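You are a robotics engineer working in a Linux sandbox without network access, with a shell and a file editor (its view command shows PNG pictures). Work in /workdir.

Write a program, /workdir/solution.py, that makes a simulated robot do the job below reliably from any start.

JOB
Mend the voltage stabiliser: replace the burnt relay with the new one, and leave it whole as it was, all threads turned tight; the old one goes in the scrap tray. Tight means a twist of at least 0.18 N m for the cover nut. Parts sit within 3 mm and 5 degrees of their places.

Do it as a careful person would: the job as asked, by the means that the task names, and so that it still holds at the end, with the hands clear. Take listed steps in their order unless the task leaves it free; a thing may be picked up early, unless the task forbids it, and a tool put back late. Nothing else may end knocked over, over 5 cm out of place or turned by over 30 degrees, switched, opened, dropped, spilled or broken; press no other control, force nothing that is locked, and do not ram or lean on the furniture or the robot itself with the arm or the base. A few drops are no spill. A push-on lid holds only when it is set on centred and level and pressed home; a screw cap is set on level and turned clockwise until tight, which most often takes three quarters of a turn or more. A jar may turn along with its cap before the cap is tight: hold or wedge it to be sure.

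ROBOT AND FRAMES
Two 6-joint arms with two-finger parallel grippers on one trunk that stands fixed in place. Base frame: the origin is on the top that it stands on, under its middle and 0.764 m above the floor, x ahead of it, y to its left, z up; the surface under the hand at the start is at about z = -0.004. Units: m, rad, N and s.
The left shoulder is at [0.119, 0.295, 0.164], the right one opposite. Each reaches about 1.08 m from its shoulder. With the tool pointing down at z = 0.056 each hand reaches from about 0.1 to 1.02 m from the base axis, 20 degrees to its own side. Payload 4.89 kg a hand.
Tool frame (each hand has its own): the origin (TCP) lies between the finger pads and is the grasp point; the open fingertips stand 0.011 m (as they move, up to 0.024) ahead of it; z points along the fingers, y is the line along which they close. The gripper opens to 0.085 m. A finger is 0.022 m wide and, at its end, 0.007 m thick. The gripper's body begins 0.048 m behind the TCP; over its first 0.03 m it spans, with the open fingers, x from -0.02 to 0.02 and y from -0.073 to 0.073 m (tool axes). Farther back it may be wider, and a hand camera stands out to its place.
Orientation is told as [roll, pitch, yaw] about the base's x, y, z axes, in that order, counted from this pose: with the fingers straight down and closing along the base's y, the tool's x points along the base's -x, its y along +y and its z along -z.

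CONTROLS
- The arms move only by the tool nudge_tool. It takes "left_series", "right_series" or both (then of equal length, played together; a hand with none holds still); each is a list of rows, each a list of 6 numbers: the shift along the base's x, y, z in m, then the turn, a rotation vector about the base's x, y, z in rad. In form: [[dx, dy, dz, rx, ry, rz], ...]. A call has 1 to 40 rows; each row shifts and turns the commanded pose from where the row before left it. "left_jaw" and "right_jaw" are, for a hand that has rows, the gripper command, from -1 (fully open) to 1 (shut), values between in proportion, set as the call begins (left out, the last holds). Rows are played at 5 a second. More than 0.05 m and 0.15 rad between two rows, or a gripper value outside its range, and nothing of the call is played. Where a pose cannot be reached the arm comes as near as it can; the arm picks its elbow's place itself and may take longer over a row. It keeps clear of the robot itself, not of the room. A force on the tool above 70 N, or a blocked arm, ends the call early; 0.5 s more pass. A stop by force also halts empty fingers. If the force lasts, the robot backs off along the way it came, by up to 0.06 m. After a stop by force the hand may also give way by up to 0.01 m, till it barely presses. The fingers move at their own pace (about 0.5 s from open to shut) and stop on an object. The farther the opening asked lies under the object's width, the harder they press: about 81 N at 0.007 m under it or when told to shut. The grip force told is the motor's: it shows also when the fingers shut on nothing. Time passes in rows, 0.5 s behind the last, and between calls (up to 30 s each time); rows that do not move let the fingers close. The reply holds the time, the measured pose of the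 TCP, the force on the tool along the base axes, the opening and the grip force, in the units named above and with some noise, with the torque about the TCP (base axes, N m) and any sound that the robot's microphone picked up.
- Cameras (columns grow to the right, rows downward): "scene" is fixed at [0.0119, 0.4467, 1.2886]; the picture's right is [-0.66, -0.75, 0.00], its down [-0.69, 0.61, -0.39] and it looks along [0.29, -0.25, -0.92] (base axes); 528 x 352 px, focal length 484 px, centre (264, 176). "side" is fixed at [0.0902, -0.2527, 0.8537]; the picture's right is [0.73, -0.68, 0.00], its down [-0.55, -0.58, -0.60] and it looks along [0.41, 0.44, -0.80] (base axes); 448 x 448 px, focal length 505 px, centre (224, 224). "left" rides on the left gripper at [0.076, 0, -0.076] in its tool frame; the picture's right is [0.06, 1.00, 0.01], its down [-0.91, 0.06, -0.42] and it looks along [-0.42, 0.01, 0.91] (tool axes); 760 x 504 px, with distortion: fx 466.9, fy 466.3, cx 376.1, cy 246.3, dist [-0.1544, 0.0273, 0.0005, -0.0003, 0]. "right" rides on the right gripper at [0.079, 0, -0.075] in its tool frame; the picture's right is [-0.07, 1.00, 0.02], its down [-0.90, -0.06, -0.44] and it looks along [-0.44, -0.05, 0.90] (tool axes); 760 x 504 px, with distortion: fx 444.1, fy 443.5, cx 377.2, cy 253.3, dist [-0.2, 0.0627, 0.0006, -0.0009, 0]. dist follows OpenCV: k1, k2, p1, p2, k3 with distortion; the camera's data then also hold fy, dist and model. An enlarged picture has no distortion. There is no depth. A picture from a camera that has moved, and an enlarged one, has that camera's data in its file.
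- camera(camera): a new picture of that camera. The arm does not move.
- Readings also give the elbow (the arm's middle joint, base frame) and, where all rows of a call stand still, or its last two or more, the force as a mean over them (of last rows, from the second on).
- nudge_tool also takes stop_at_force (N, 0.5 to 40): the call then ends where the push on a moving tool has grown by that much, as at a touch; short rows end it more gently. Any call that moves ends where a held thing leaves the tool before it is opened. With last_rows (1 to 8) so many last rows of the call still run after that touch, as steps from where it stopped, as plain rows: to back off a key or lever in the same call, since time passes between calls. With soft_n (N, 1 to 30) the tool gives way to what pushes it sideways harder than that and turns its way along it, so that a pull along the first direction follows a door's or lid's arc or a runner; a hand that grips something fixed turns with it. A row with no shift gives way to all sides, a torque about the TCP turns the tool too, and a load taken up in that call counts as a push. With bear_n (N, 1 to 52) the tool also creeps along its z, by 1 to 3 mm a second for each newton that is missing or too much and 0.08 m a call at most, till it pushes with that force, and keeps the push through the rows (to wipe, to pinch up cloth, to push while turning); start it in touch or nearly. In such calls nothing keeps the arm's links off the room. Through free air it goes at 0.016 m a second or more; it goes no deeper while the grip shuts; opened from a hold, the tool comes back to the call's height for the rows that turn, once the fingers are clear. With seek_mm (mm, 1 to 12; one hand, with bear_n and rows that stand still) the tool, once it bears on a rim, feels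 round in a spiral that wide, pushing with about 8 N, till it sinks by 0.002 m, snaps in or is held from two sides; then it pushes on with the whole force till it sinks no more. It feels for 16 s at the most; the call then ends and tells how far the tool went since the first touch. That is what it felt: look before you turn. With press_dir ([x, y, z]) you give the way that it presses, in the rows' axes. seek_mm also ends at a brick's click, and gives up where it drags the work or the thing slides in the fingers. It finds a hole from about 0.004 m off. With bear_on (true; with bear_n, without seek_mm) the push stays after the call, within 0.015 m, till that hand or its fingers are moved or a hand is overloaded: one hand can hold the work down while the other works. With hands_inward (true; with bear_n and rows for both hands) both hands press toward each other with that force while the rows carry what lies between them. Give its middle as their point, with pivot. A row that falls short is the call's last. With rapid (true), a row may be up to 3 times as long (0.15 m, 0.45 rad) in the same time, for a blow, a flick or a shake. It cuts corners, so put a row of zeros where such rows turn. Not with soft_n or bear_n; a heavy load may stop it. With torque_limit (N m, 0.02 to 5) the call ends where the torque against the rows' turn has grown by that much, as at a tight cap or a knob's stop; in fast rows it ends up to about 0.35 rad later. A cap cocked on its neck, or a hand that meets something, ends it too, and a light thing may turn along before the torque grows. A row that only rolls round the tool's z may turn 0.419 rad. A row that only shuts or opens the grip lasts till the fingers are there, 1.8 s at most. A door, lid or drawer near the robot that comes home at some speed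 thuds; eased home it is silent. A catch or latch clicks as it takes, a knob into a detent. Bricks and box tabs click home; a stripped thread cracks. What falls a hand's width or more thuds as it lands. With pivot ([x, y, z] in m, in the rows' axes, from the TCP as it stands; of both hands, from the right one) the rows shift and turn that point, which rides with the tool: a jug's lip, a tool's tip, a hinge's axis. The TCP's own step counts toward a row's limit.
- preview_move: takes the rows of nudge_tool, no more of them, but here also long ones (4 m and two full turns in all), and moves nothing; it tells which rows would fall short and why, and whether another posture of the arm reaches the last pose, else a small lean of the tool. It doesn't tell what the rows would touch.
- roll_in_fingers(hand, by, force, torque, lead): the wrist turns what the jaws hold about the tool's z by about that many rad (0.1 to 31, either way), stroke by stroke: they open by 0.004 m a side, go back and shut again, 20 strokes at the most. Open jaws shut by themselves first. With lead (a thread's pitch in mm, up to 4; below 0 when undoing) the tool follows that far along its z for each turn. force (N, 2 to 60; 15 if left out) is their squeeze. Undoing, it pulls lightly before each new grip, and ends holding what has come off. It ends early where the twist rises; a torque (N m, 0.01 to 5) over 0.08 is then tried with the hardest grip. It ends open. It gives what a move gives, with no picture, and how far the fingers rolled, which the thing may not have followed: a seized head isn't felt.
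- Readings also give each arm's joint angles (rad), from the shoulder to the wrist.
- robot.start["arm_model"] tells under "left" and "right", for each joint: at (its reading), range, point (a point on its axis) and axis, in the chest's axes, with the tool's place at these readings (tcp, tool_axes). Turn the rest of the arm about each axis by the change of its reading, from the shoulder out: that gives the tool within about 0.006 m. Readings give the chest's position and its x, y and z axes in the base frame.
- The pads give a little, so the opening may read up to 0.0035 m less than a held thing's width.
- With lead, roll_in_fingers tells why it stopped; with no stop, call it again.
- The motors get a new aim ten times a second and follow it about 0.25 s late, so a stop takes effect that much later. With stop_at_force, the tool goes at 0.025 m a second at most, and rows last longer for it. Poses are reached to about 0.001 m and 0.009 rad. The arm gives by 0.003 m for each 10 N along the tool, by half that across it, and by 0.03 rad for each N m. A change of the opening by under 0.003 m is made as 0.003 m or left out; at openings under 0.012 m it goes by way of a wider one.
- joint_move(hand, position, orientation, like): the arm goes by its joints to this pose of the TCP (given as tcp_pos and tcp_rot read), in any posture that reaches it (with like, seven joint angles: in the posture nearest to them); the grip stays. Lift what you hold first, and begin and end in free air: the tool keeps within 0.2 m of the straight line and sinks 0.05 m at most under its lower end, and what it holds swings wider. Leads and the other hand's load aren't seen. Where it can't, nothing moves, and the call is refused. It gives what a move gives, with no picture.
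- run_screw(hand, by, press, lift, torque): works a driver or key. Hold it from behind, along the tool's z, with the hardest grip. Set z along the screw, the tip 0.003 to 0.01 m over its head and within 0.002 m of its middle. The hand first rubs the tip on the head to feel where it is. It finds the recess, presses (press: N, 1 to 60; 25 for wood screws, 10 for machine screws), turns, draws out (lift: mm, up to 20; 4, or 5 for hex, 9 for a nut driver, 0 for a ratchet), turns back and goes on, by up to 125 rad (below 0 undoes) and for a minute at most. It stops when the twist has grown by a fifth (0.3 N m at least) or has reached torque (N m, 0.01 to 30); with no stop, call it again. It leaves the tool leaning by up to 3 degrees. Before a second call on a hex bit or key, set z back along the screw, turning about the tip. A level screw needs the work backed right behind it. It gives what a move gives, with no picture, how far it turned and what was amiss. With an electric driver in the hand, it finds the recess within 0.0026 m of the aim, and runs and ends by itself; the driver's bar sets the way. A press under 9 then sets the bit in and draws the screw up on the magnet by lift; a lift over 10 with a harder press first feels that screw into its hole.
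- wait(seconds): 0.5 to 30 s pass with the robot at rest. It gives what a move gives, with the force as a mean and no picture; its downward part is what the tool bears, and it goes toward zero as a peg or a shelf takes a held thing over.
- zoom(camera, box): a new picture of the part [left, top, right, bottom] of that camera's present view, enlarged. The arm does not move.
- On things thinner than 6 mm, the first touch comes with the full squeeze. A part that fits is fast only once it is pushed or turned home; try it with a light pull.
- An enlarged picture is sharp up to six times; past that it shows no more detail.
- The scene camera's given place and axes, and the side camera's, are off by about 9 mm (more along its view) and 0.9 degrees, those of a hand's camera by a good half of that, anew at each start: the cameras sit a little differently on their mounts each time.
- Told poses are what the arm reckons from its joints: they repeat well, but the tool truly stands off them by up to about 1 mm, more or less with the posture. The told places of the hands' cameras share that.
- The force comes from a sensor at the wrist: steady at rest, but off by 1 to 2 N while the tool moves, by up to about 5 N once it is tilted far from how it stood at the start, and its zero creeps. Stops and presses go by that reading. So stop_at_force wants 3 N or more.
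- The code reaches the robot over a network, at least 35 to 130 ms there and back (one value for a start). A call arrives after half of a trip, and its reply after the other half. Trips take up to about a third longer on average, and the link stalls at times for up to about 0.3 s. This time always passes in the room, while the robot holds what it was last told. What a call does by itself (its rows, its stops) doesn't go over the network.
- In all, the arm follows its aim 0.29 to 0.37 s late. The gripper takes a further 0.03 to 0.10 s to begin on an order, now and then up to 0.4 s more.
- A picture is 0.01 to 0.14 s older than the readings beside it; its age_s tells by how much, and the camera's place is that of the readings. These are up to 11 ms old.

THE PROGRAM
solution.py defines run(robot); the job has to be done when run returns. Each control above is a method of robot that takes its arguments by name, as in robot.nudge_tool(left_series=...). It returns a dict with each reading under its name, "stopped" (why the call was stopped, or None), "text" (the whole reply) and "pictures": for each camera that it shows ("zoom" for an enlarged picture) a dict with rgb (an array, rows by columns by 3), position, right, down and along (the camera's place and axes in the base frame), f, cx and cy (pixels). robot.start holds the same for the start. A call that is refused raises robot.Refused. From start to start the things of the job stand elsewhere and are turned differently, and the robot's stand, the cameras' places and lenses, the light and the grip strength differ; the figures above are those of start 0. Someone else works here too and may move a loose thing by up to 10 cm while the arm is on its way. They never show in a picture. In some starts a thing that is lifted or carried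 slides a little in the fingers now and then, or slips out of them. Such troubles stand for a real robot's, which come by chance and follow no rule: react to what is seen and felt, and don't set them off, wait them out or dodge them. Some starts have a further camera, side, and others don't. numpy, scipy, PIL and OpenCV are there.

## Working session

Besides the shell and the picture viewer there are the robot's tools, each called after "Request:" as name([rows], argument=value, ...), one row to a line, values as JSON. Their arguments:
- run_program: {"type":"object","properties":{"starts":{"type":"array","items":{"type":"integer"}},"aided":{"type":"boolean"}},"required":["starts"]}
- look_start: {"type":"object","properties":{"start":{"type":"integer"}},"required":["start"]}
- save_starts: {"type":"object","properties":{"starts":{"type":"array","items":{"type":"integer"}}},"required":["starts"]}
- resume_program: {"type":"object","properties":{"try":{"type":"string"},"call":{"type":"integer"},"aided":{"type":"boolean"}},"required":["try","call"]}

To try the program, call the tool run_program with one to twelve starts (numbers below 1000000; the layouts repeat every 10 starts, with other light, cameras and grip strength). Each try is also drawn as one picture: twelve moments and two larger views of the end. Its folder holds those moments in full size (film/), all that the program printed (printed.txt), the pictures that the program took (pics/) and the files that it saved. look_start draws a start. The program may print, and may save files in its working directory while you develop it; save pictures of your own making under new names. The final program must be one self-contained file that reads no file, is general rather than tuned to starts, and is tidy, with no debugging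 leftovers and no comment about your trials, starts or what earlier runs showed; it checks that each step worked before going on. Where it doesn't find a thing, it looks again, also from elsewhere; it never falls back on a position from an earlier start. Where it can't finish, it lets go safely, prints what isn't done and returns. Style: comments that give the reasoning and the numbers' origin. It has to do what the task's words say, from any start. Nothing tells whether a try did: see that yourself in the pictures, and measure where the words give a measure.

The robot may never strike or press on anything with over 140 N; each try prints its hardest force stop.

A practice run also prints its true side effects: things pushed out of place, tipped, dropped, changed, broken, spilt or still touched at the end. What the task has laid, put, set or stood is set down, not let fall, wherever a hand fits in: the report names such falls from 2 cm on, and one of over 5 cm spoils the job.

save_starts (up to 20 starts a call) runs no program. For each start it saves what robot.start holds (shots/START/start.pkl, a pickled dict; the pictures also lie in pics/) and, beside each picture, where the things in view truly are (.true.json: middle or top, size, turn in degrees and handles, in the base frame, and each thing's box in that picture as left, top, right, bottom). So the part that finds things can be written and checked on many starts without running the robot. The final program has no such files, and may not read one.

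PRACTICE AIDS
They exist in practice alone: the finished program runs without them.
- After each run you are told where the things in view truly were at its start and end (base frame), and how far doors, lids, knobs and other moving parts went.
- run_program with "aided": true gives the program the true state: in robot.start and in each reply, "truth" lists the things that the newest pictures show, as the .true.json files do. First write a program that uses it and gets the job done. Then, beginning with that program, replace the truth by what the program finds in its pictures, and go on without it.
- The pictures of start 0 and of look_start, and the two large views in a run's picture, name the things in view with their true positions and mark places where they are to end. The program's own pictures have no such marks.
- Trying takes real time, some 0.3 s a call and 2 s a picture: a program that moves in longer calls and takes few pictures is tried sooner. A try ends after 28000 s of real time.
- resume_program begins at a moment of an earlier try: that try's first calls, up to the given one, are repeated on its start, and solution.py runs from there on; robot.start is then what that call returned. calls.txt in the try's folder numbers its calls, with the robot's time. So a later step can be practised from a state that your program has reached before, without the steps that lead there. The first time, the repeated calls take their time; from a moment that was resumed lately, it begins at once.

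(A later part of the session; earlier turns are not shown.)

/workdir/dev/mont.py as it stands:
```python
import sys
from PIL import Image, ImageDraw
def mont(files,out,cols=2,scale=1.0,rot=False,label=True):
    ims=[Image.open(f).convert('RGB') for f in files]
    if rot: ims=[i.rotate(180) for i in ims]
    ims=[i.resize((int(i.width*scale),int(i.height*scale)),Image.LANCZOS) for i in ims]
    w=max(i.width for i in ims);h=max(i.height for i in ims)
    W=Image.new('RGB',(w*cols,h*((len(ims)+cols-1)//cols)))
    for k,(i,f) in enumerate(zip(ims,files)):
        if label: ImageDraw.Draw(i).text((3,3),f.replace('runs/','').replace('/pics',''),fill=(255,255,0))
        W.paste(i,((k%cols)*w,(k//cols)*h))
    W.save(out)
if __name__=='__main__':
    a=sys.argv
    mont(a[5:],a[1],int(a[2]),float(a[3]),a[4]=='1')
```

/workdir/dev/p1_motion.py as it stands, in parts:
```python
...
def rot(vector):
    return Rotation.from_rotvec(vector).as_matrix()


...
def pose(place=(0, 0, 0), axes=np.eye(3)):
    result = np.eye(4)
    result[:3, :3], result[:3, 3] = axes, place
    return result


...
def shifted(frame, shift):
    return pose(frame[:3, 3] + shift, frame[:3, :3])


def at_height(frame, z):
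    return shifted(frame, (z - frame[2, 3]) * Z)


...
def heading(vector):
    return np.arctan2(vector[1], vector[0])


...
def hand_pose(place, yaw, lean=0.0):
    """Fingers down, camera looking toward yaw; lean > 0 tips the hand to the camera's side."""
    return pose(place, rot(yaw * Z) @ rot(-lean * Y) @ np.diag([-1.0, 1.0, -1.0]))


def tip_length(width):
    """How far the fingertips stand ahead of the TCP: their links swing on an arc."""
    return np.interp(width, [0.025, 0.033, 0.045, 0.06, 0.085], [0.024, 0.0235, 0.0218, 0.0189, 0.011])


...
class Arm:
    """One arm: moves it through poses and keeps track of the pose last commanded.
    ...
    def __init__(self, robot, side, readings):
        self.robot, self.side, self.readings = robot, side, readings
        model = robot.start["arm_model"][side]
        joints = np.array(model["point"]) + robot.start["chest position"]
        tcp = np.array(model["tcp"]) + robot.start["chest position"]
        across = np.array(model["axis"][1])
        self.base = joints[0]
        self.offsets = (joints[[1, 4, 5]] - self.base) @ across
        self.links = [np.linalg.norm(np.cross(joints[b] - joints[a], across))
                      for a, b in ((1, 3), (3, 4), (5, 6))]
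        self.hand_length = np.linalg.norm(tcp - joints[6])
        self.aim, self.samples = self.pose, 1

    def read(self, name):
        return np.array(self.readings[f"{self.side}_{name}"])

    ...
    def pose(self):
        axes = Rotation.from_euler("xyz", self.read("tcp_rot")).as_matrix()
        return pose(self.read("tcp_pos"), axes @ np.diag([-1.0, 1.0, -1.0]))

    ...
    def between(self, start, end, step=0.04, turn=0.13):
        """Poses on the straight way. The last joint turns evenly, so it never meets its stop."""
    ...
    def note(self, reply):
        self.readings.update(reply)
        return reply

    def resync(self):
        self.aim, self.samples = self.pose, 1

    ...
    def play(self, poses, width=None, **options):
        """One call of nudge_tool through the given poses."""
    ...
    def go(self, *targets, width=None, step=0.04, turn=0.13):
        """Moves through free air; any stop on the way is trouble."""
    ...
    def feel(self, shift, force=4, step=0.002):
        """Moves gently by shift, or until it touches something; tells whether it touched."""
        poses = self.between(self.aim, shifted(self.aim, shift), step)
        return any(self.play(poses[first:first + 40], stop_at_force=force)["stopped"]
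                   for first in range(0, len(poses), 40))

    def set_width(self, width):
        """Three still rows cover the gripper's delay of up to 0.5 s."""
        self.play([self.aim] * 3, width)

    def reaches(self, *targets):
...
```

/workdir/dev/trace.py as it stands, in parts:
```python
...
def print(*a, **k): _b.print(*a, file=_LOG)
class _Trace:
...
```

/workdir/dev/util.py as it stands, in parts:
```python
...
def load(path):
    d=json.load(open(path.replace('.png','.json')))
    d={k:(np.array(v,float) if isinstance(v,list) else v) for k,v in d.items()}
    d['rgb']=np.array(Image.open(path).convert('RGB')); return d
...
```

View /workdir/tmp/m.png

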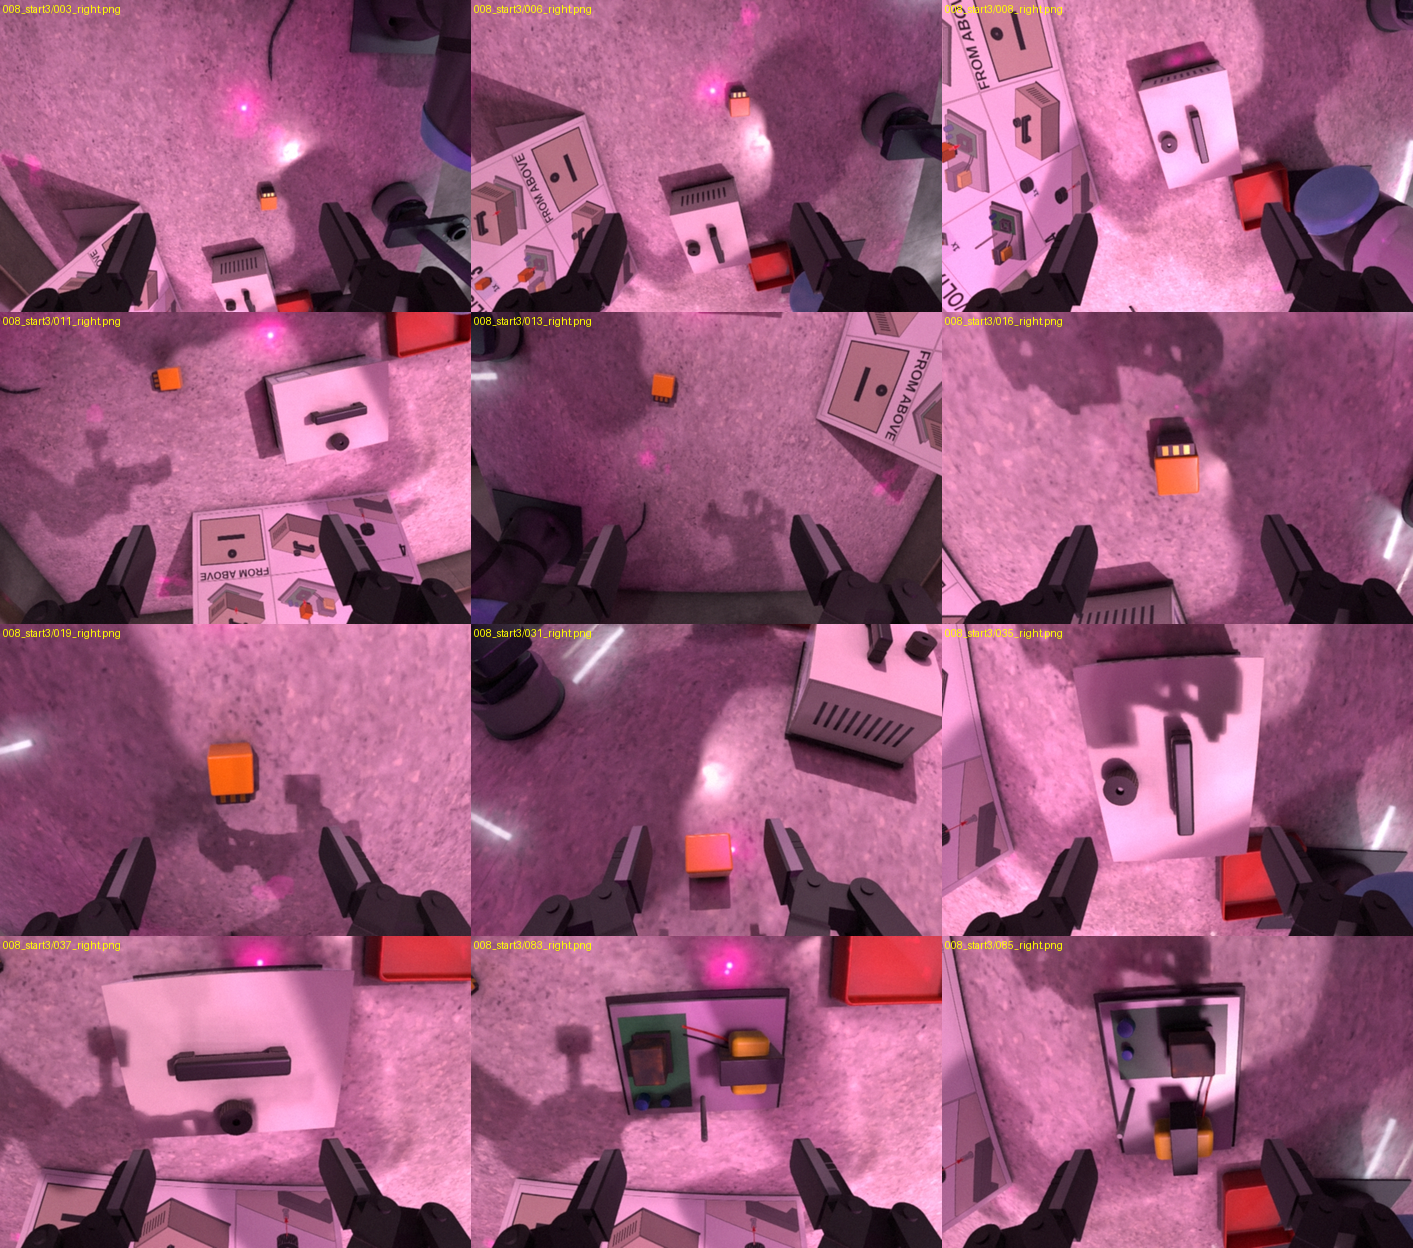

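```bash
cd /workdir && for s in 7 8; do echo == $s; grep -n -i -B2 -A4 "left the tool" runs/008_start$s/printed.txt | cut -c1-230 | head -30; done; echo; grep -n "TRUE burnt" runs/008_start3/printed.txt; sed -n 1,200p runs/008_start3/calls.txt | cut -c1-120 | sed -n 76,96p; tail -12 runs/006_start8/printed.txt | cut -c1-220
```

```text
== 7
46-#56 t141 nudge r [0.4229, 0.0799, 0.106] [0.0, -0.003, 1.485] F [-0.1, -0.3, 1.6] T [-0.07, 0.01, 0.01] w 0.0127 49.6 {'right_jaw': 1.0} 
47-   TRUE stabiliser cover [0.428, 0.08, 0.054] -95.0 0 [0.007, 0.102]
48:#58 t143 nudge r [0.4235, 0.0802, 0.1897] [0.002, -0.003, 1.484] F [0.1, -0.2, 0.4] T [0.03, 0.03, -0.02] w 0.0 39.8  stopped in row 7 (right hand): the held thing left the tool; the commanded pose is now the measured one
49-TROUBLE it slipped out of the fingers
50-#59 t144 nudge r [0.4233, 0.08, 0.2196] [0.0, -0.005, 1.484] F [0.4, -0.1, -0.4] T [0.01, 0.05, -0.02] w 0.0853 0.0 {'right_jaw': -1.0} 
51-   TRUE stabiliser cover [0.429, 0.08, 0.054] -94.0 0 [0.007, 0.102]
52-   TRUE stabiliser chassis [0.428, 0.08, 0.044] -95.0 0 [0.0, 0.089]
== 8
36-#45 t151 nudge r [0.4822, 0.0604, 0.1497] [0.003, 0.003, -3.086] F [-0.1, 0.4, 0.1] T [-0.05, -0.02, 0.0] w 0.024 90.8  
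37-   TRUE cover nut [0.482, 0.06, 0.131] 47.0 0 [0.123, 0.139]
38:#47 t155 nudge r [0.1992, 0.0201, 0.0461] [0.003, 0.005, 1.572] F [0.4, 0.8, 0.6] T [-0.1, 0.06, 0.02] w 0.0 73.4  heard: thud | stopped in row 18 (right hand): the held thing left the tool; the commanded pose is now the measur
39-TROUBLE it slipped out of the fingers
40-#48 t157 nudge r [0.1991, 0.02, 0.076] [0.003, 0.007, 1.572] F [0.2, 0.3, 0.5] T [-0.04, 0.04, -0.01] w 0.0852 0.2 {'right_jaw': -1.0} 
41-   TRUE cover nut [0.198, 0.019, 0.007] -46.0 0 [-0.001, 0.015]
42-   TRUE stabiliser chassis [0.45, 0.084, 0.044] -127.0 0 [-0.001, 0.089]
--
59-#69 t181 nudge r [0.4453, 0.0888, 0.2044] [-0.002, 0.0, 0.92] F [0.4, -0.2, -1.7] T [0.05, 0.06, 0.01] w 0.0133 91.1  
60-   TRUE stabiliser cover [0.45, 0.085, 0.153] -127.0 0 [0.104, 0.201]
61:#71 t184 nudge r [0.4009, -0.2692, 0.1792] [0.0, -0.004, 1.559] F [0.6, 0.0, 0.1] T [0.0, 0.1, 0.01] w 0.0 72.9  heard: thud | stopped in row 11 (right hand): the held thing left the tool; the commanded pose is now the measured
62-TROUBLE it slipped out of the fingers
63-#72 t185 nudge r [0.401, -0.269, 0.2095] [-0.002, -0.002, 1.559] F [0.5, 0.1, 0.2] T [-0.01, 0.05, -0.01] w 0.0852 0.1 {'right_jaw': -1.0} 
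64-   TRUE stabiliser cover [0.422, -0.223, 0.047] -99.0 0 [-0.001, 0.095]
65-   TRUE stabiliser chassis [0.45, 0.084, 0.044] -127.0 0 [-0.001, 0.089]

56:   TRUE burnt relay [0.344, 0.158, 0.04] -79.0 0 [0.018, 0.061]
96:   TRUE burnt relay [0.343, 0.157, 0.055] -79.0 0 [0.033, 0.076]
76 197.9 s camera
77 198.0 s camera
78 199.5 s nudge_tool
79 200.8 s nudge_tool
80 202.0 s nudge_tool
81 203.3 s nudge_tool
82 204.6 s nudge_tool
83 206.2 s nudge_tool
84 207.4 s nudge_tool
85 208.7 s nudge_tool
86 210.0 s nudge_tool
87 211.3 s nudge_tool
88 212.6 s nudge_tool
89 213.8 s nudge_tool
90 215.1 s nudge_tool
91 216.4 s nudge_tool
92 217.7 s nudge_tool
93 217.7 s camera
94 219.4 s nudge_tool
Traceback (most recent call last):
  File "solution.py", line 132, in run
    b.go(h,at(0.02,0,0.15),Rh); b.cam(h); a,at=frame(); tr('burnt relay','stabiliser chassis')
                                                        ~~^^^^^^^^^^^^^^^^^^^^^^^^^^^^^^^^^^^^
  File "solution.py", line 83, in tr
    for n in names: t=T[n]; print('   TRUE',n,t['centre'],t['yaw'],t['tilt'],t['foot_top_z'])
                      ~^^^
KeyError: 'burnt relay'
```

```bash
cd /workdir && sed -n 50,62p runs/008_start3/printed.txt | cut -c1-200; grep -n "TRUE" runs/008_start3/printed.txt | head -20; for s in 4 5; do grep -n -B2 "TRUE burnt" runs/008_start$s/printed.txt | head -4| cut -c1-150; done; python3 -c "
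import pickle
l=pickle.load(open('runs/008_start3/log.pkl','rb'))
print([x['n'] for x in l]); print(l[-4]['truth'])"
```

```text
#60 t172 nudge r [0.3996, -0.2801, 0.1085] [-0.004, -0.002, 1.569] F [0.1, -0.5, -5.7] T [0.09, 0.04, 0.02] w 0.0127 49.1  
   TRUE stabiliser cover [0.405, -0.281, 0.057] -90.0 0 [0.008, 0.105]
#62 t174 nudge r [0.3997, -0.28, 0.0964] [-0.002, -0.004, 1.569] F [0.2, -0.3, -5.5] T [0.08, 0.14, 0.03] w 0.0127 49.7 {'stop_at_force': 5} stopped in row 9 (right hand): TOUCH
#63 t176 nudge r [0.3998, -0.28, 0.0964] [-0.002, -0.004, 1.569] F [0.2, -0.2, 0.3] T [0.04, 0.02, 0.0] w 0.0455 0.0 {'right_jaw': -0.059} 
#64 t180 nudge r [0.3495, 0.2034, 0.1621] [0.002, 0.002, 0.195] F [0.2, -0.4, 0.4] T [0.06, 0.03, 0.01] w 0.0853 0.0 {'right_jaw': -1.0} 
#66 t184 nudge r [0.3534, 0.1835, 0.1422] [0.002, 0.002, 1.761] F [0.4, -0.6, 0.1] T [0.07, 0.06, 0.0] w 0.0853 0.1  
   TRUE burnt relay [0.344, 0.158, 0.04] -79.0 0 [0.018, 0.061]
   TRUE stabiliser chassis [0.35, 0.202, 0.041] -79.0 0 [-0.004, 0.086]
#68 t186 nudge r [0.3498, 0.1259, 0.0985] [-0.002, -0.558, 1.766] F [0.9, -0.4, -0.2] T [0.08, 0.16, 0.05] w 0.0485 0.3 {'right_jaw': -0.129} 
#69 t188 nudge r [0.3456, 0.1516, 0.0562] [-0.002, -0.555, 1.766] F [0.6, -0.7, -0.4] T [0.12, 0.13, 0.02] w 0.0485 0.1  
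#70 preview every row is in reach
#71 t191 nudge l [0.3332, 0.1946, 0.2497] [0.001, -0.002, -1.377] F [-0.1, -0.2, 0.7] T [0.02, -0.01, 0.0] w 0.0 37.8 {'left_jaw': 1.0} 
#72 t193 nudge l [0.3331, 0.1949, 0.0971] [0.0, 0.0, -1.377] F [0.0, -0.4, 0.5] T [0.04, 0.01, 0.01] w 0.0 37.7  
13:   TRUE new relay [0.297, -0.045, 0.024] -57.0 0 [0.003, 0.046]
17:   TRUE new relay [0.297, -0.046, 0.018] -57.0 0 [-0.004, 0.039]
21:   TRUE cover nut [0.389, 0.21, 0.083] -79.0 0 [0.075, 0.091]
37:   TRUE cover nut [0.389, 0.209, 0.128] -86.0 0 [0.12, 0.136]
39:   TRUE cover nut [0.2, 0.021, 0.013] 167.0 1 [0.005, 0.021]
43:   TRUE cover nut [0.2, 0.021, 0.004] 167.0 0 [-0.004, 0.012]
47:   TRUE stabiliser cover [0.349, 0.202, 0.051] -79.0 0 [0.003, 0.099]
49:   TRUE stabiliser cover [0.35, 0.201, 0.149] -79.0 0 [0.101, 0.198]
51:   TRUE stabiliser cover [0.405, -0.281, 0.057] -90.0 0 [0.008, 0.105]
56:   TRUE burnt relay [0.344, 0.158, 0.04] -79.0 0 [0.018, 0.061]
57:   TRUE stabiliser chassis [0.35, 0.202, 0.041] -79.0 0 [-0.004, 0.086]
96:   TRUE burnt relay [0.343, 0.157, 0.055] -79.0 0 [0.033, 0.076]
97:   TRUE stabiliser chassis [0.35, 0.202, 0.041] -80.0 0 [-0.004, 0.086]
54-#64 t184 nudge r [0.3211, 0.2178, 0.1715] [-0.007, 0.003, -0.438] F [0.0, 0.2, 0.2] T [-0.04, -0.02, 0.02] w 0.0853 0.1 {'right_jaw': -1.0} 
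55-#66 t188 nudge r [0.314, 0.198, 0.1515] [0.004, 0.002, 1.133] F [-0.2, 0.4, 0.7] T [-0.06, -0.05, 0.01] w 0.0853 0.1  
56:   TRUE burnt relay [0.29, 0.182, 0.043] -115.0 0 [0.02, 0.065]
--
54-#64 t155 nudge r [0.3069, 0.1596, 0.1574] [-0.005, 0.003, 0.332] F [-0.5, 0.5, -0.5] T [-0.08, -0.06, 0.0] w 0.0853 0.2 {'right_jaw': -1.0} 
55-#66 t158 nudge r [0.3135, 0.1406, 0.1371] [0.0, -0.002, 1.904] F [0.2, -0.5, -0.5] T [0.06, 0.03, 0.01] w 0.0853 0.0  
56:   TRUE burnt relay [0.308, 0.115, 0.034] -71.0 0 [0.013, 0.055]
--
[3, 5, 7, 9, 11, 13, 15, 19, 21, 25, 28, 30, 46, 48, 52, 54, 57, 59, 61, 65, 67, 76, 77, 93]
[{'name': 'stabiliser chassis', 'centre': [0.35, 0.202, 0.041], 'size': [0.174, 0.13, 0.09], 'yaw': -79.0, 'tilt': 0, 'foot_top_z': [-0.004, 0.086]}, {'name': 'stabiliser cover', 'centre': [0.405, -0.281, 0.045], 'size': [0.168, 0.124, 0.096], 'yaw': -90.0, 'tilt': 0, 'foot_top_z': [-0.004, 0.093]}, {'name': 'new relay', 'centre': [0.297, -0.046, 0.018], 'size': [0.026, 0.032, 0.042], 'yaw': -57.0, 'tilt': 0, 'foot_top_z': [-0.004, 0.039]}, {'name': 'cover nut', 'centre': [0.2, 0.021, 0.004], 'size': [0.025, 0.025, 0.016], 'yaw': 167.0, 'tilt': 0, 'foot_top_z': [-0.004, 0.012]}, {'name': 'burnt relay', 'centre': [0.344, 0.158, 0.04], 'size': [0.026, 0.032, 0.042], 'yaw': -79.0, 'tilt': 0, 'foot_top_z': [0.018, 0.061]}, {'name': 'scrap', 'top': [0.208, 0.375, 0.001], 'size': [0.132, 0.099], 'yaw': -76.0}, {'name': 'scrap tray', 'centre': [0.208, 0.375, 0.012], 'size': [0.139, 0.104, 0.031], 'yaw': -76.0, 'tilt': 0, 'foot_top_z': [-0.004, 0.028]}, {'name': 'stabiliser leaflet', 'centre': [0.651, 0.175, 0.129], 'size': [0.42, 0.193, 0.265], 'yaw': -87.0, 'tilt': 0, 'foot_top_z': [-0.004, 0.262]}, {'name': 'white lamp wire', 'centre': [0.64, 0.889, 0.207], 'corners':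 [[0.77, 0.8, 0.616], [0.411, 1.127, -0.001], [0.411, 1.127, -0.001], [0.77, 0.8, 0.607]], 'top_z': 0.616}]
```

```bash
cd /workdir && python3 - <<'E'
import re
s=open('dev/p1_motion.py').read()
s=s.replace('''        self.links = [np.linalg.norm(np.cross(joints[b] - joints[a], across))
                      for a, b in ((1, 3), (3, 4), (5, 6))]
        self.hand_length = np.linalg.norm(tcp - joints[6])
''','''        self.links = [np.linalg.norm(np.cross(joints[b] - joints[a], across)) for a, b in ((1, 3), (3, 4))]
        self.last_link = abs((tcp - joints[5]) @ model["axis"][5])
        self.hand_length = abs((tcp - joints[5]) @ model["axis"][6])
''')
open('dev/p1_motion.py','w').write(s)
E
cat > dev/aided3.py <<'E'
def V(*a): return np.array(a,float)
def project(pic, P):
    P = np.atleast_2d(P) - pic['position']
    z = P @ pic['along']; x = P @ pic['right']/z; y = P @ pic['down']/z
    if 'dist' in pic:
        k1,k2,p1,p2,k3 = pic['dist']; r2 = x*x+y*y; g = 1+k1*r2+k2*r2**2+k3*r2**3
        x, y = x*g+2*p1*x*y+p2*(r2+2*x*x), y*g+p1*(r2+2*y*y)+2*p2*x*y
    return np.c_[pic['f']*x+pic['cx'], pic.get('fy', pic['f'])*y+pic['cy']]
def run(robot):
    import pickle
    robot=_Trace(robot)
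    try: job(robot)
    finally: pickle.dump(robot.log,open('log.pkl','wb'))
def job(robot):
    T=robot.truth; rd=dict(robot.start); A=Arm(robot,'right',rd); L=Arm(robot,'left',rd)
    def cam(c='right'): return A.note(robot.camera(camera=c))['pictures'][c]
    def zoom(P,half=70):
        u=project(cam(),P)[0]
        robot.zoom(camera='right',box=[int(x) for x in (max(0,u[0]-half*1.5),max(0,u[1]-half),min(760,u[0]+half*1.5),min(504,u[1]+half))])
    def tr(*names):
        for n in names: t=T[n]; print('   TRUE',n,t['centre'],t['yaw'],t['tilt'],t['foot_top_z'])
    cam('scene')
    ch=T['stabiliser chassis']; zt=ch['foot_top_z'][0]; s=ch['size'][0]/0.178; H=zt+0.18
    def frame(n='stabiliser chassis'):
        ch=T[n]; a=np.radians(ch['yaw']); o=V(*ch['centre'][:2],ch['foot_top_z'][0])
        return a,(lambda u,v,z: o+rot(a*Z)@V(u,v,z)*s)
    def travel(g,w=None,h=None,A=A):
        h=h or H
        A.go(at_height(A.aim,max(h,A.aim[2,3])),at_height(g,max(h,g[2,3])),g,width=w)
    def retry(f,name):
        for i in range(3):
            try: return f()
            except Trouble as e:
                print('TROUBLE',e); A.go(shifted(A.aim,0.03*Z),width=0.085); cam(); cam('scene'); tr(name,'stabiliser chassis')
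                robot.wait(seconds=2); cam(); cam('scene'); tr(name)
                if T[name]['tilt']>3 and name!='burnt relay': raise
    a,at=frame()
    old=V(*T['burnt relay']['centre'])
    # presser
    ln=np.radians(30)
    gp=hand_pose(at(0.079,-0.015,0.020),a+np.pi,ln); gp=shifted(gp,-gp[:3,2]*tip_length(0.05)-gp[:3,0]*0.011)
    travel(shifted(gp,-gp[:3,2]*0.07),0.05,h=zt+0.14); A.go(shifted(gp,0.008*Z),step=0.015); A.feel(-0.02*Z,5); print('planned',gp[:3,3]); cam()
    t=gp[:3,2]; give=-(0.00015*Z+0.00015*t[2]*t); touch=A.aim
    A.play(A.between(A.aim,shifted(A.aim,30*give),0.002)+[shifted(A.aim,30*give)]*2)
    home=L.aim
    gl=hand_pose(old+0.009*Z,a,np.radians(22)); gl=shifted(gl,-gl[:3,2]*0.012)
    L.reaches(at_height(gl,0.25),gl)
    L.go(shifted(gl,-gl[:3,2]*0.16),width=0.046); L.go(shifted(gl,-gl[:3,2]*0.05)); L.go(gl,step=0.01); cam('left'); cam('scene'); L.set_width(0)
    for i in range(16):
        r=L.play([shifted(L.aim,0.0015*Z)]*3); print('      R',r['right_force'],r['right_tcp_pos'])
        if 'pop' in r['text']: break
    cam('left'); tr('burnt relay','stabiliser chassis')
    L.go(shifted(L.aim,0.015*Z),shifted(L.aim,0.015*Z-gl[:3,2]*0.08))
    A.go(touch,step=0.003); A.go(shifted(touch,-t*0.08)); 
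    tray=V(*T['scrap']['top'])
    b=heading(tray-L.base)
    for lean in (22,):
      for yw in (0,0.5,-0.5,1,-1,1.5,-1.5):
        g=hand_pose(tray+0.047*Z,b+np.pi+yw,np.radians(lean))
        if L.reaches(at_height(g,zt+0.15),g): break
    travel(g,h=zt+0.15,A=L); cam('left'); tr('burnt relay'); L.feel(-0.03*Z); L.set_width(0.05); L.go(at_height(L.aim,H)); cam('left'); tr('burnt relay')
    L.go(at_height(L.aim,0.25),hand_pose((0.45,0.55,0.32),0))
    travel(hand_pose(at(0.03,-0.015,0.13),a+np.pi/2),0.085); zoom(at(0.044,-0.015,0.025)); travel(hand_pose(at(0.03,-0.015,0.13),a+np.pi),h=0.1); zoom(at(0.044,-0.015,0.025))
    def insert():
        n=T['new relay']; yw=(np.radians(n['yaw'])+0.3)%np.pi-0.3
        travel(hand_pose(V(*n['centre'])+0.1*Z,yw),0.06); cam(); n=T['new relay']; tr('new relay'); yw=(np.radians(n['yaw'])+0.3)%np.pi-0.3
        g=hand_pose(V(*n['centre'])+0.02*Z,yw); travel(g,h=zt+0.1); A.set_width(0); cam()
        a,at=frame(); g=hand_pose(at(0.0437,-0.015,0.044)+0.02*Z,a+np.pi)
        travel(shifted(g,0.02*Z),h=zt+0.16); cam(); tr('new relay'); print('home z',g[2,3], old)
        A.feel(-0.025*Z,4); cam(); tr('new relay')
        for i in range(18):
            r=A.play([shifted(A.aim,-0.0015*Z)]*3)
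            if r['right_force'][2]>45: break
        cam(); tr('new relay')
        for i in range(14):
            r=A.play([shifted(A.aim,0.003*Z)]*3)
            if r['right_force'][2]<-4: break
        A.set_width(0.05); A.go(at_height(A.aim,H)); cam(); tr('new relay','stabiliser chassis')
    retry(insert,'new relay')
    def cover_on():
        a,at=frame('stabiliser cover'); travel(hand_pose(at(0,-0.006,0.165),a+np.pi),0.045); cam()
        a,at=frame('stabiliser cover'); g=hand_pose(at(0,-0.006,0.0735)+0.028*Z,a+np.pi); travel(g); A.set_width(0); cam(); tr('stabiliser cover')
        A.go(at_height(g,zt+0.205),step=0.015); cam(); tr('stabiliser cover')
        a,at=frame(); g=hand_pose(at(0,-0.006,0.08)+0.028*Z,a+np.pi)
        A.go(at_height(g,zt+0.205)); cam(); tr('stabiliser cover'); print('home z',g[2,3])
        A.go(shifted(g,0.025*Z),step=0.015); cam(); tr('stabiliser cover'); A.feel(-0.035*Z,8); cam(); tr('stabiliser cover')
        if A.pose[2,3]>g[2,3]+0.002:
            A.play([A.aim]*3,bear_n=10,seek_mm=4); cam(); tr('stabiliser cover')
        A.set_width(0.04); A.resync(); A.go(at_height(A.aim,H)); cam(); tr('stabiliser cover')
    retry(cover_on,'stabiliser cover')
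    def nut_on():
        n=T['cover nut']; travel(hand_pose(V(*n['centre'])+0.08*Z,1.57),0.045); zoom(n['centre']); n=T['cover nut']; tr('cover nut')
        travel(hand_pose((*n['centre'][:2],n['foot_top_z'][0]+0.027),1.57),0.045,h=0.06); A.set_width(0); cam()
        a,at=frame(); g=hand_pose(at(0,0.0405,0.092)+0.027*Z,a+np.pi/2); travel(shifted(g,0.01*Z),h=zt+0.15); cam(); tr('cover nut'); print('stud z',g[2,3])
        A.feel(-0.025*Z); cam(); tr('cover nut')
        for i in range(6):
            r=A.note(robot.roll_in_fingers(hand='right',by=31,force=20,lead=1.0,torque=0.25)); A.resync(); cam(); tr('cover nut')
            if r['stopped']: break
    retry(nut_on,'cover nut')
    A.go(at_height(A.aim,H),width=0.05); cam(); tr('cover nut','stabiliser cover','stabiliser chassis')
E
cat dev/p1_motion.py dev/trace.py dev/aided3.py > solution.py
```

```text
(no output)
```

Request:
resume_program(try="008_start3", call=67, aided=true)

```text
start 3: the program ran to its end; ended at 494 s after 109 calls; force stops 0; side effects: none; picture: runs/010_start3/film.png
truly, at the start (base frame, m): stabiliser chassis middle [0.35, 0.203, 0.041], turned -79.0 degrees; stabiliser cover middle [0.35, 0.203, 0.051], turned -79.0 degrees; new relay middle [0.297, -0.048, 0.01], turned -88.0 degrees; cover nut middle [0.389, 0.21, 0.083], turned -79.0 degrees; scrap top [0.208, 0.375, 0.001], turned -76.0 degrees; scrap tray middle [0.208, 0.375, 0.012], turned -76.0 degrees; white lamp wire middle [0.64, 0.889, 0.207]
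truly, at the end (base frame, m): stabiliser chassis middle [0.35, 0.206, 0.041], turned -87.0 degrees; stabiliser cover middle [0.349, 0.207, 0.051], turned -87.0 degrees; new relay middle [0.338, 0.163, 0.039], turned -87.0 degrees; cover nut middle [0.389, 0.208, 0.083], turned -108.0 degrees; burnt relay middle [0.206, 0.375, 0.022], turned 163.0 degrees; scrap top [0.208, 0.375, 0.001], turned -76.0 degrees; stabiliser leaflet middle [0.651, 0.175, 0.129], turned -87.0 degrees; scrap tray middle [0.208, 0.375, 0.012], turned -76.0 degrees
```

```bash
cd /workdir && cut -c1-330 runs/010_start3/trace.txt | sed -e 's/nudge //' | awk 'length>0' 
```

```text
#2 t187 r [0.3572, 0.0882, 0.1006] [0.003, -0.523, 1.758] F [0.6, -0.7, -0.3] T [0.11, 0.15, 0.03] w 0.0505 0.1 {'right_jaw': -0.176} 
#3 t188 r [0.3513, 0.123, 0.0473] [0.0, -0.526, 1.77] F [0.4, -0.7, 0.2] T [0.08, 0.09, 0.0] w 0.0505 0.1  
#4 t190 r [0.3515, 0.1227, 0.039] [0.0, -0.526, 1.77] F [0.5, -0.5, 0.6] T [0.06, 0.09, 0.01] w 0.0505 0.0 {'stop_at_force': 5} stopped in row 7 (right hand): TOUCH
planned [0.35051154 0.12252227 0.03909276]
#6 t193 r [0.3516, 0.1238, 0.039] [-0.002, -0.531, 1.77] F [-0.2, -5.6, 19.4] T [-0.01, 0.04, -0.08] w 0.0493 4.4  
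#7 preview every row is in reach
#8 t197 l [0.3318, 0.2211, 0.2081] [0.0, -0.386, -1.379] F [-0.4, 0.3, -0.4] T [-0.05, -0.06, -0.01] w 0.0465 0.0 {'left_jaw': -0.082} 
#9 t198 l [0.3385, 0.1805, 0.1063] [-0.002, -0.384, -1.377] F [-0.3, 0.6, -0.4] T [-0.09, -0.06, -0.02] w 0.0465 0.1  
#10 t200 l [0.3439, 0.1618, 0.0594] [0.0, -0.386, -1.377] F [-0.3, 0.3, -0.2] T [-0.05, -0.07, -0.02] w 0.0465 0.0  
#13 t201 l [0.3435, 0.1619, 0.0594] [-0.002, -0.386, -1.377] F [-2.9, 0.7, 0.2] T [-0.02, -0.04, 0.02] w 0.032 49.7 {'left_jaw': 1.0} 
#14 t203 l [0.3434, 0.1619, 0.0594] [-0.002, -0.386, -1.377] F [-0.6, 1.7, -7.1] T [-0.05, -0.11, 0.0] w 0.032 49.6  
      R [-0.8, -4.0, 18.5] [0.3516, 0.1241, 0.039]
#15 t204 l [0.3434, 0.1618, 0.0595] [0.0, -0.384, -1.377] F [0.1, 1.8, -11.1] T [0.09, -0.13, 0.02] w 0.032 49.4  
      R [-0.7, -4.2, 19.1] [0.3517, 0.1241, 0.039]
#16 t205 l [0.3437, 0.1619, 0.06] [0.0, -0.38, -1.377] F [0.9, 2.4, -16.2] T [0.13, -0.08, 0.0] w 0.032 49.9  
      R [-0.4, -4.3, 19.4] [0.3517, 0.1241, 0.039]
#17 t206 l [0.3435, 0.1619, 0.061] [0.0, -0.38, -1.377] F [1.1, 2.9, -16.4] T [0.09, -0.11, 0.0] w 0.032 49.9  
      R [-0.5, -4.1, 19.7] [0.3517, 0.1241, 0.039]
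#18 t208 l [0.3435, 0.1617, 0.0623] [0.0, -0.38, -1.377] F [0.9, 2.5, -16.8] T [0.11, -0.22, 0.01] w 0.032 49.5  
      R [-0.5, -4.0, 19.5] [0.3517, 0.1242, 0.039]
#19 t210 l [0.3434, 0.162, 0.0685] [0.0, -0.387, -1.377] F [0.4, -1.1, 0.1] T [-0.07, -0.07, -0.03] w 0.032 49.8  heard: pop
      R [-0.5, -3.7, 19.3] [0.3517, 0.1242, 0.039]
   TRUE burnt relay [0.344, 0.158, 0.049] -79.0 0 [0.027, 0.07]
   TRUE stabiliser chassis [0.35, 0.203, 0.041] -79.0 0 [-0.004, 0.086]
#21 t212 l [0.3386, 0.191, 0.1573] [0.0, -0.386, -1.377] F [-0.1, -0.3, -1.0] T [0.0, -0.05, -0.02] w 0.032 50.1  
#22 t214 r [0.3513, 0.1232, 0.0388] [0.0, -0.522, 1.768] F [0.3, 0.0, -0.1] T [0.05, 0.11, 0.01] w 0.0512 0.0  
#23 t215 r [0.3586, 0.0834, 0.1077] [-0.005, -0.527, 1.77] F [-0.2, -0.4, -0.2] T [0.07, 0.04, -0.05] w 0.0512 0.0  
#24 preview every row is in reach
#25 t224 l [0.2091, 0.3732, 0.049] [0.0, -0.382, 2.841] F [-2.0, 0.3, 0.8] T [-0.08, -0.32, 0.01] w 0.032 50.0  
   TRUE burnt relay [0.206, 0.374, 0.029] 163.0 1 [0.008, 0.05]
#27 t226 l [0.2093, 0.3733, 0.0417] [0.002, -0.382, 2.841] F [-1.3, 0.3, 1.6] T [-0.04, -0.29, -0.02] w 0.032 49.0 {'stop_at_force': 4} stopped in row 6 (left hand): TOUCH
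#28 t227 l [0.2092, 0.3733, 0.0417] [0.002, -0.382, 2.841] F [-1.7, 0.3, 1.2] T [-0.04, -0.31, -0.02] w 0.0495 0.0 {'left_jaw': -0.176} 
#29 t229 l [0.2091, 0.3734, 0.1764] [0.0, -0.379, 2.842] F [-1.8, 0.4, 0.7] T [-0.08, -0.29, -0.02] w 0.0495 0.1  
   TRUE burnt relay [0.206, 0.375, 0.022] 163.0 0 [0.001, 0.043]
#31 t236 l [0.4485, 0.5513, 0.3194] [0.0, 0.0, 0.005] F [-0.5, -0.6, 0.3] T [0.06, -0.08, -0.01] w 0.0495 0.0  
#32 t240 r [0.3402, 0.1704, 0.1225] [-0.005, 0.002, 0.192] F [0.3, -0.6, 0.3] T [0.1, 0.04, 0.01] w 0.0853 0.1 {'right_jaw': -1.0} 
#35 t244 r [0.3402, 0.1703, 0.1224] [-0.002, 0.0, 1.763] F [-0.1, 0.0, 0.5] T [0.0, 0.0, 0.01] w 0.0853 0.0  
#38 t246 r [0.2963, -0.0464, 0.1173] [0.002, 0.0, 2.145] F [0.5, -0.7, 0.3] T [0.11, 0.07, 0.01] w 0.0605 0.1 {'right_jaw': -0.412} 
   TRUE new relay [0.297, -0.046, 0.018] -57.0 0 [-0.004, 0.039]
#40 t248 r [0.2966, -0.046, 0.0375] [0.002, 0.001, 2.145] F [0.3, 0.0, 0.9] T [0.01, 0.05, 0.01] w 0.0605 0.0  
#41 t250 r [0.2966, -0.046, 0.0376] [0.0, 0.0, 2.145] F [0.2, -0.1, 1.1] T [0.01, 0.04, 0.01] w 0.032 49.5 {'right_jaw': 1.0} 
#43 t252 r [0.3431, 0.1578, 0.0788] [0.0, -0.003, 1.761] F [0.6, -0.5, 0.2] T [0.07, 0.09, 0.01] w 0.032 49.6  
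   TRUE new relay [0.343, 0.158, 0.059] -79.0 1 [0.038, 0.081]
home z 0.05901123595505618 [0.344 0.158 0.04 ]
#45 t255 r [0.344, 0.1582, 0.0656] [0.0, -0.003, 1.761] F [0.8, 0.6, -1.5] T [0.01, 0.02, 0.01] w 0.032 50.2 {'stop_at_force': 4} stopped in row 9 (right hand): TOUCH
   TRUE new relay [0.344, 0.158, 0.046] -79.0 1 [0.024, 0.067]
#47 t256 r [0.344, 0.1582, 0.0656] [0.0, -0.003, 1.761] F [0.3, -0.3, 0.4] T [0.01, 0.05, 0.0] w 0.032 49.5  
#48 t258 r [0.344, 0.1582, 0.0656] [0.0, -0.003, 1.761] F [-0.5, -1.3, 5.0] T [-0.03, 0.1, 0.01] w 0.032 50.1  
#49 t259 r [0.344, 0.1582, 0.0653] [0.0, -0.003, 1.761] F [-0.9, -1.7, 6.7] T [-0.04, 0.09, -0.01] w 0.032 49.8  
#50 t260 r [0.344, 0.1579, 0.0649] [0.0, -0.003, 1.761] F [-1.2, -2.2, 8.6] T [-0.05, 0.1, 0.01] w 0.032 49.3  
#51 t262 r [0.344, 0.1579, 0.0644] [0.0, -0.002, 1.761] F [-1.6, -2.7, 11.0] T [-0.06, 0.13, 0.0] w 0.032 49.8  
#52 t263 r [0.344, 0.1583, 0.0639] [0.0, -0.002, 1.761] F [-2.1, -3.4, 13.0] T [-0.05, 0.1, -0.01] w 0.032 50.0  
#53 t264 r [0.344, 0.1583, 0.0634] [0.0, -0.002, 1.761] F [-2.5, -3.9, 15.4] T [-0.1, 0.11, 0.0] w 0.032 49.2  
#54 t265 r [0.3438, 0.158, 0.0627] [-0.002, -0.005, 1.761] F [-1.7, -1.7, 17.1] T [0.0, 0.05, 0.01] w 0.032 49.8  
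#55 t267 r [0.3438, 0.1581, 0.0601] [0.0, -0.003, 1.761] F [-2.3, -3.5, 16.0] T [-0.04, 0.1, 0.01] w 0.032 49.9  heard: snap
#56 t268 r [0.3442, 0.1582, 0.059] [-0.002, -0.002, 1.761] F [-2.7, -4.5, 17.2] T [-0.02, 0.08, -0.01] w 0.032 50.2  
#57 t269 r [0.344, 0.1582, 0.0589] [-0.005, 0.0, 1.761] F [-3.7, -5.8, 21.3] T [-0.07, 0.0, -0.01] w 0.032 50.0  
#58 t270 r [0.344, 0.1582, 0.0589] [-0.007, 0.0, 1.761] F [-4.3, -6.6, 23.6] T [-0.02, 0.0, 0.0] w 0.032 49.5  
#59 t272 r [0.344, 0.1582, 0.0589] [-0.009, 0.0, 1.761] F [-5.1, -8.1, 28.3] T [-0.01, 0.04, -0.01] w 0.032 50.4  
#60 t273 r [0.3439, 0.1582, 0.0588] [-0.009, 0.0, 1.761] F [-5.9, -8.5, 30.6] T [-0.04, -0.03, -0.01] w 0.032 50.5  
#61 t274 r [0.344, 0.1583, 0.0588] [-0.009, 0.0, 1.761] F [-6.7, -10.0, 35.6] T [0.2, 0.18, 0.09] w 0.032 49.8  
#62 t276 r [0.3443, 0.1585, 0.0586] [-0.003, -0.004, 1.761] F [-6.7, -7.0, 38.3] T [-0.57, -0.34, 0.2] w 0.032 50.0  
#63 t277 r [0.344, 0.1587, 0.0585] [-0.002, -0.005, 1.761] F [-6.3, -6.9, 38.7] T [0.39, -0.01, 0.12] w 0.032 49.5  
#64 t278 r [0.3441, 0.1588, 0.0583] [-0.002, -0.007, 1.761] F [-7.1, -8.7, 42.7] T [0.33, 0.49, 0.13] w 0.032 49.2  
   TRUE new relay [0.344, 0.159, 0.039] -79.0 0 [0.018, 0.061]
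#66 t280 r [0.3443, 0.1591, 0.058] [-0.002, -0.007, 1.761] F [-2.5, -6.6, 33.1] T [0.22, -0.03, -0.02] w 0.032 50.0  
#67 t281 r [0.3447, 0.1591, 0.0578] [-0.002, -0.007, 1.761] F [-5.2, -5.0, 29.8] T [0.29, -0.18, 0.0] w 0.032 50.2  
#68 t282 r [0.3446, 0.159, 0.0579] [-0.004, -0.007, 1.761] F [1.6, 0.0, 18.1] T [0.3, 0.37, -0.1] w 0.032 49.5  
#69 t283 r [0.3446, 0.159, 0.0578] [-0.002, -0.007, 1.761] F [2.0, 0.9, 12.7] T [0.29, 0.29, -0.08] w 0.032 49.4  
#70 t285 r [0.3444, 0.1587, 0.0579] [-0.004, -0.007, 1.761] F [1.5, 2.8, 6.2] T [0.19, 0.08, -0.02] w 0.032 49.6  
#71 t286 r [0.3441, 0.1584, 0.058] [-0.002, -0.005, 1.759] F [0.8, 1.1, 0.8] T [0.34, -0.03, -0.07] w 0.032 49.8  
#72 t287 r [0.3433, 0.157, 0.0586] [-0.002, 0.002, 1.761] F [0.5, -0.7, -6.9] T [0.02, 0.1, -0.03] w 0.032 49.6  
#73 t290 r [0.3434, 0.1571, 0.058] [-0.002, -0.002, 1.761] F [0.7, -0.6, -0.4] T [0.09, 0.1, 0.01] w 0.0495 0.0 {'right_jaw': -0.176} 
#74 t291 r [0.3437, 0.1576, 0.1768] [-0.004, -0.002, 1.761] F [0.0, -0.3, -0.3] T [0.05, 0.0, 0.0] w 0.0495 0.1  
   TRUE new relay [0.343, 0.157, 0.039] -79.0 0 [0.018, 0.061]
   TRUE stabiliser chassis [0.35, 0.202, 0.041] -80.0 0 [-0.004, 0.086]
#76 t294 r [0.3984, -0.2811, 0.1579] [0.002, 0.003, 1.574] F [0.3, 0.0, -0.1] T [0.01, 0.04, 0.01] w 0.0447 0.0 {'right_jaw': -0.059} 
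#78 t296 r [0.3988, -0.2813, 0.0965] [0.002, 0.003, 1.574] F [0.4, -0.5, 0.4] T [0.06, 0.05, 0.02] w 0.0447 0.1  
#79 t298 r [0.3985, -0.2814, 0.0968] [0.0, 0.003, 1.574] F [-0.2, 0.1, 0.4] T [-0.35, -0.16, -0.04] w 0.0132 49.6 {'right_jaw': 1.0} 
   TRUE stabiliser cover [0.404, -0.281, 0.045] -90.0 0 [-0.004, 0.093]
#81 t300 r [0.3987, -0.2815, 0.2018] [0.003, 0.003, 1.574] F [0.3, -0.9, -6.3] T [0.08, 0.08, 0.0] w 0.0132 49.6  
   TRUE stabiliser cover [0.404, -0.281, 0.149] -90.0 0 [0.101, 0.198]
#83 t304 r [0.3441, 0.2012, 0.2015] [-0.002, 0.0, 1.749] F [0.4, -1.1, -6.2] T [0.14, 0.08, 0.0] w 0.0132 50.2  
   TRUE stabiliser cover [0.35, 0.203, 0.149] -80.0 0 [0.101, 0.198]
home z 0.10220224719101122
#85 t307 r [0.344, 0.2008, 0.1273] [-0.002, 0.0, 1.749] F [0.1, -0.5, -6.1] T [0.07, 0.05, 0.01] w 0.0132 49.8  
   TRUE stabiliser cover [0.349, 0.203, 0.075] -80.0 0 [0.026, 0.124]
#87 t311 r [0.3441, 0.2006, 0.1035] [-0.002, 0.002, 1.749] F [0.0, -0.7, -4.8] T [0.2, -0.02, 0.0] w 0.0132 49.9 {'stop_at_force': 8} stopped in row 17 (right hand): TOUCH
   TRUE stabiliser cover [0.349, 0.202, 0.051] -80.0 0 [0.003, 0.099]
#89 t313 r [0.3442, 0.2006, 0.1034] [-0.002, 0.002, 1.749] F [0.0, -0.2, -0.3] T [0.03, 0.01, 0.0] w 0.0405 0.0 {'right_jaw': 0.059} 
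#90 t314 r [0.3438, 0.2002, 0.1762] [-0.002, 0.002, 1.749] F [0.0, -1.0, 0.1] T [0.12, 0.02, 0.0] w 0.0405 0.0  
   TRUE stabiliser cover [0.349, 0.202, 0.051] -80.0 0 [0.003, 0.099]
#92 t317 r [0.2, 0.0214, 0.0836] [0.002, 0.002, 1.569] F [0.3, -0.4, 0.0] T [0.07, 0.06, 0.0] w 0.0455 0.0 {'right_jaw': -0.059} 
   TRUE cover nut [0.2, 0.021, 0.004] 167.0 0 [-0.004, 0.012]
#95 t318 r [0.1999, 0.0211, 0.0227] [0.0, 0.0, 1.569] F [0.3, -0.7, 0.3] T [0.11, 0.07, 0.01] w 0.0455 0.1 {'right_jaw': -0.059} 
#96 t320 r [0.1999, 0.0211, 0.0228] [0.0, 0.0, 1.567] F [0.2, -0.9, 0.5] T [0.1, 0.07, 0.01] w 0.0235 48.4 {'right_jaw': 1.0} 
#98 t324 r [0.3893, 0.2094, 0.123] [-0.002, 0.002, 0.169] F [-0.2, -0.4, -0.1] T [0.06, -0.02, 0.01] w 0.0235 49.8  
   TRUE cover nut [0.388, 0.209, 0.105] 87.0 1 [0.096, 0.113]
stud z 0.11293258426966289
#100 t326 r [0.3893, 0.2092, 0.1072] [-0.002, 0.002, 0.171] F [0.7, -0.7, 0.4] T [0.06, 0.08, 0.01] w 0.0235 49.5 {'stop_at_force': 4} stopped in row 11 (right hand): TOUCH
   TRUE cover nut [0.389, 0.209, 0.089] 87.0 0 [0.081, 0.097]
#102 t387 roll_ r [0.389, 0.2085, 0.1037] [0.002, -0.007, -1.752] F [0.5, -0.6, 0.0] T [0.09, 0.09, 0.01] w 0.0355 0.2 {'by': 31, 'force': 20, 'lead': 1.0, 'torque': 0.25} fingers rolled: 17.628 | strokes: 7
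   TRUE cover nut [0.389, 0.209, 0.086] 155.0 0 [0.078, 0.094]
#104 t447 roll_ r [0.3893, 0.2081, 0.1009] [-0.014, 0.012, -1.751] F [0.6, -0.8, 0.2] T [0.1, 0.1, 0.01] w 0.0355 0.0 {'by': 31, 'force': 20, 'lead': 1.0, 'torque': 0.25} fingers rolled: 15.708 | strokes: 6
   TRUE cover nut [0.389, 0.208, 0.084] -25.0 0 [0.076, 0.092]
#106 t493 roll_ r [0.3896, 0.2077, 0.0994] [0.012, -0.007, 0.984] F [0.4, -0.6, 0.0] T [0.08, 0.07, 0.0] w 0.0355 0.1 {'by': 31, 'force': 20, 'lead': 1.0, 'torque': 0.25} fingers rolled: 7.54 | strokes: 5 | stopped: the twist at the wrist rose to the torque asked for
   TRUE cover nut [0.389, 0.208, 0.083] -108.0 0 [0.075, 0.091]
#108 t494 r [0.3892, 0.2074, 0.1764] [0.012, -0.009, 0.984] F [0.6, -0.6, -0.5] T [0.07, 0.1, 0.0] w 0.0505 0.0 {'right_jaw': -0.176} 
   TRUE cover nut [0.389, 0.208, 0.083] -108.0 0 [0.075, 0.091]
   TRUE stabiliser cover [0.349, 0.207, 0.051] -87.0 0 [0.003, 0.099]
   TRUE stabiliser chassis [0.35, 0.206, 0.041] -87.0 0 [-0.004, 0.086]
```

```bash
cd /workdir && ls runs/010_start3/pics/*.png | xargs -n1 basename | tr '\n' ' '; python3 dev/mont.py tmp/m.png 2 0.9 0 $(ls runs/010_start3/pics/*zoom.png) $(ls runs/010_start3/pics/*scene.png | tail -1)
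```

```text
086_right.png 087_scene.png 091_right.png 098_left.png 099_scene.png 107_left.png 115_left.png 119_left.png 123_right.png 124_zoom.png 126_right.png 127_zoom.png 129_right.png 132_right.png 135_right.png 137_right.png 157_right.png 168_right.png 170_right.png 174_right.png 176_right.png 178_right.png 180_right.png 182_right.png 186_right.png 188_right.png 189_zoom.png 192_right.png 194_right.png 196_right.png 199_right.png 202_right.png 205_right.png 207_right.png 
```

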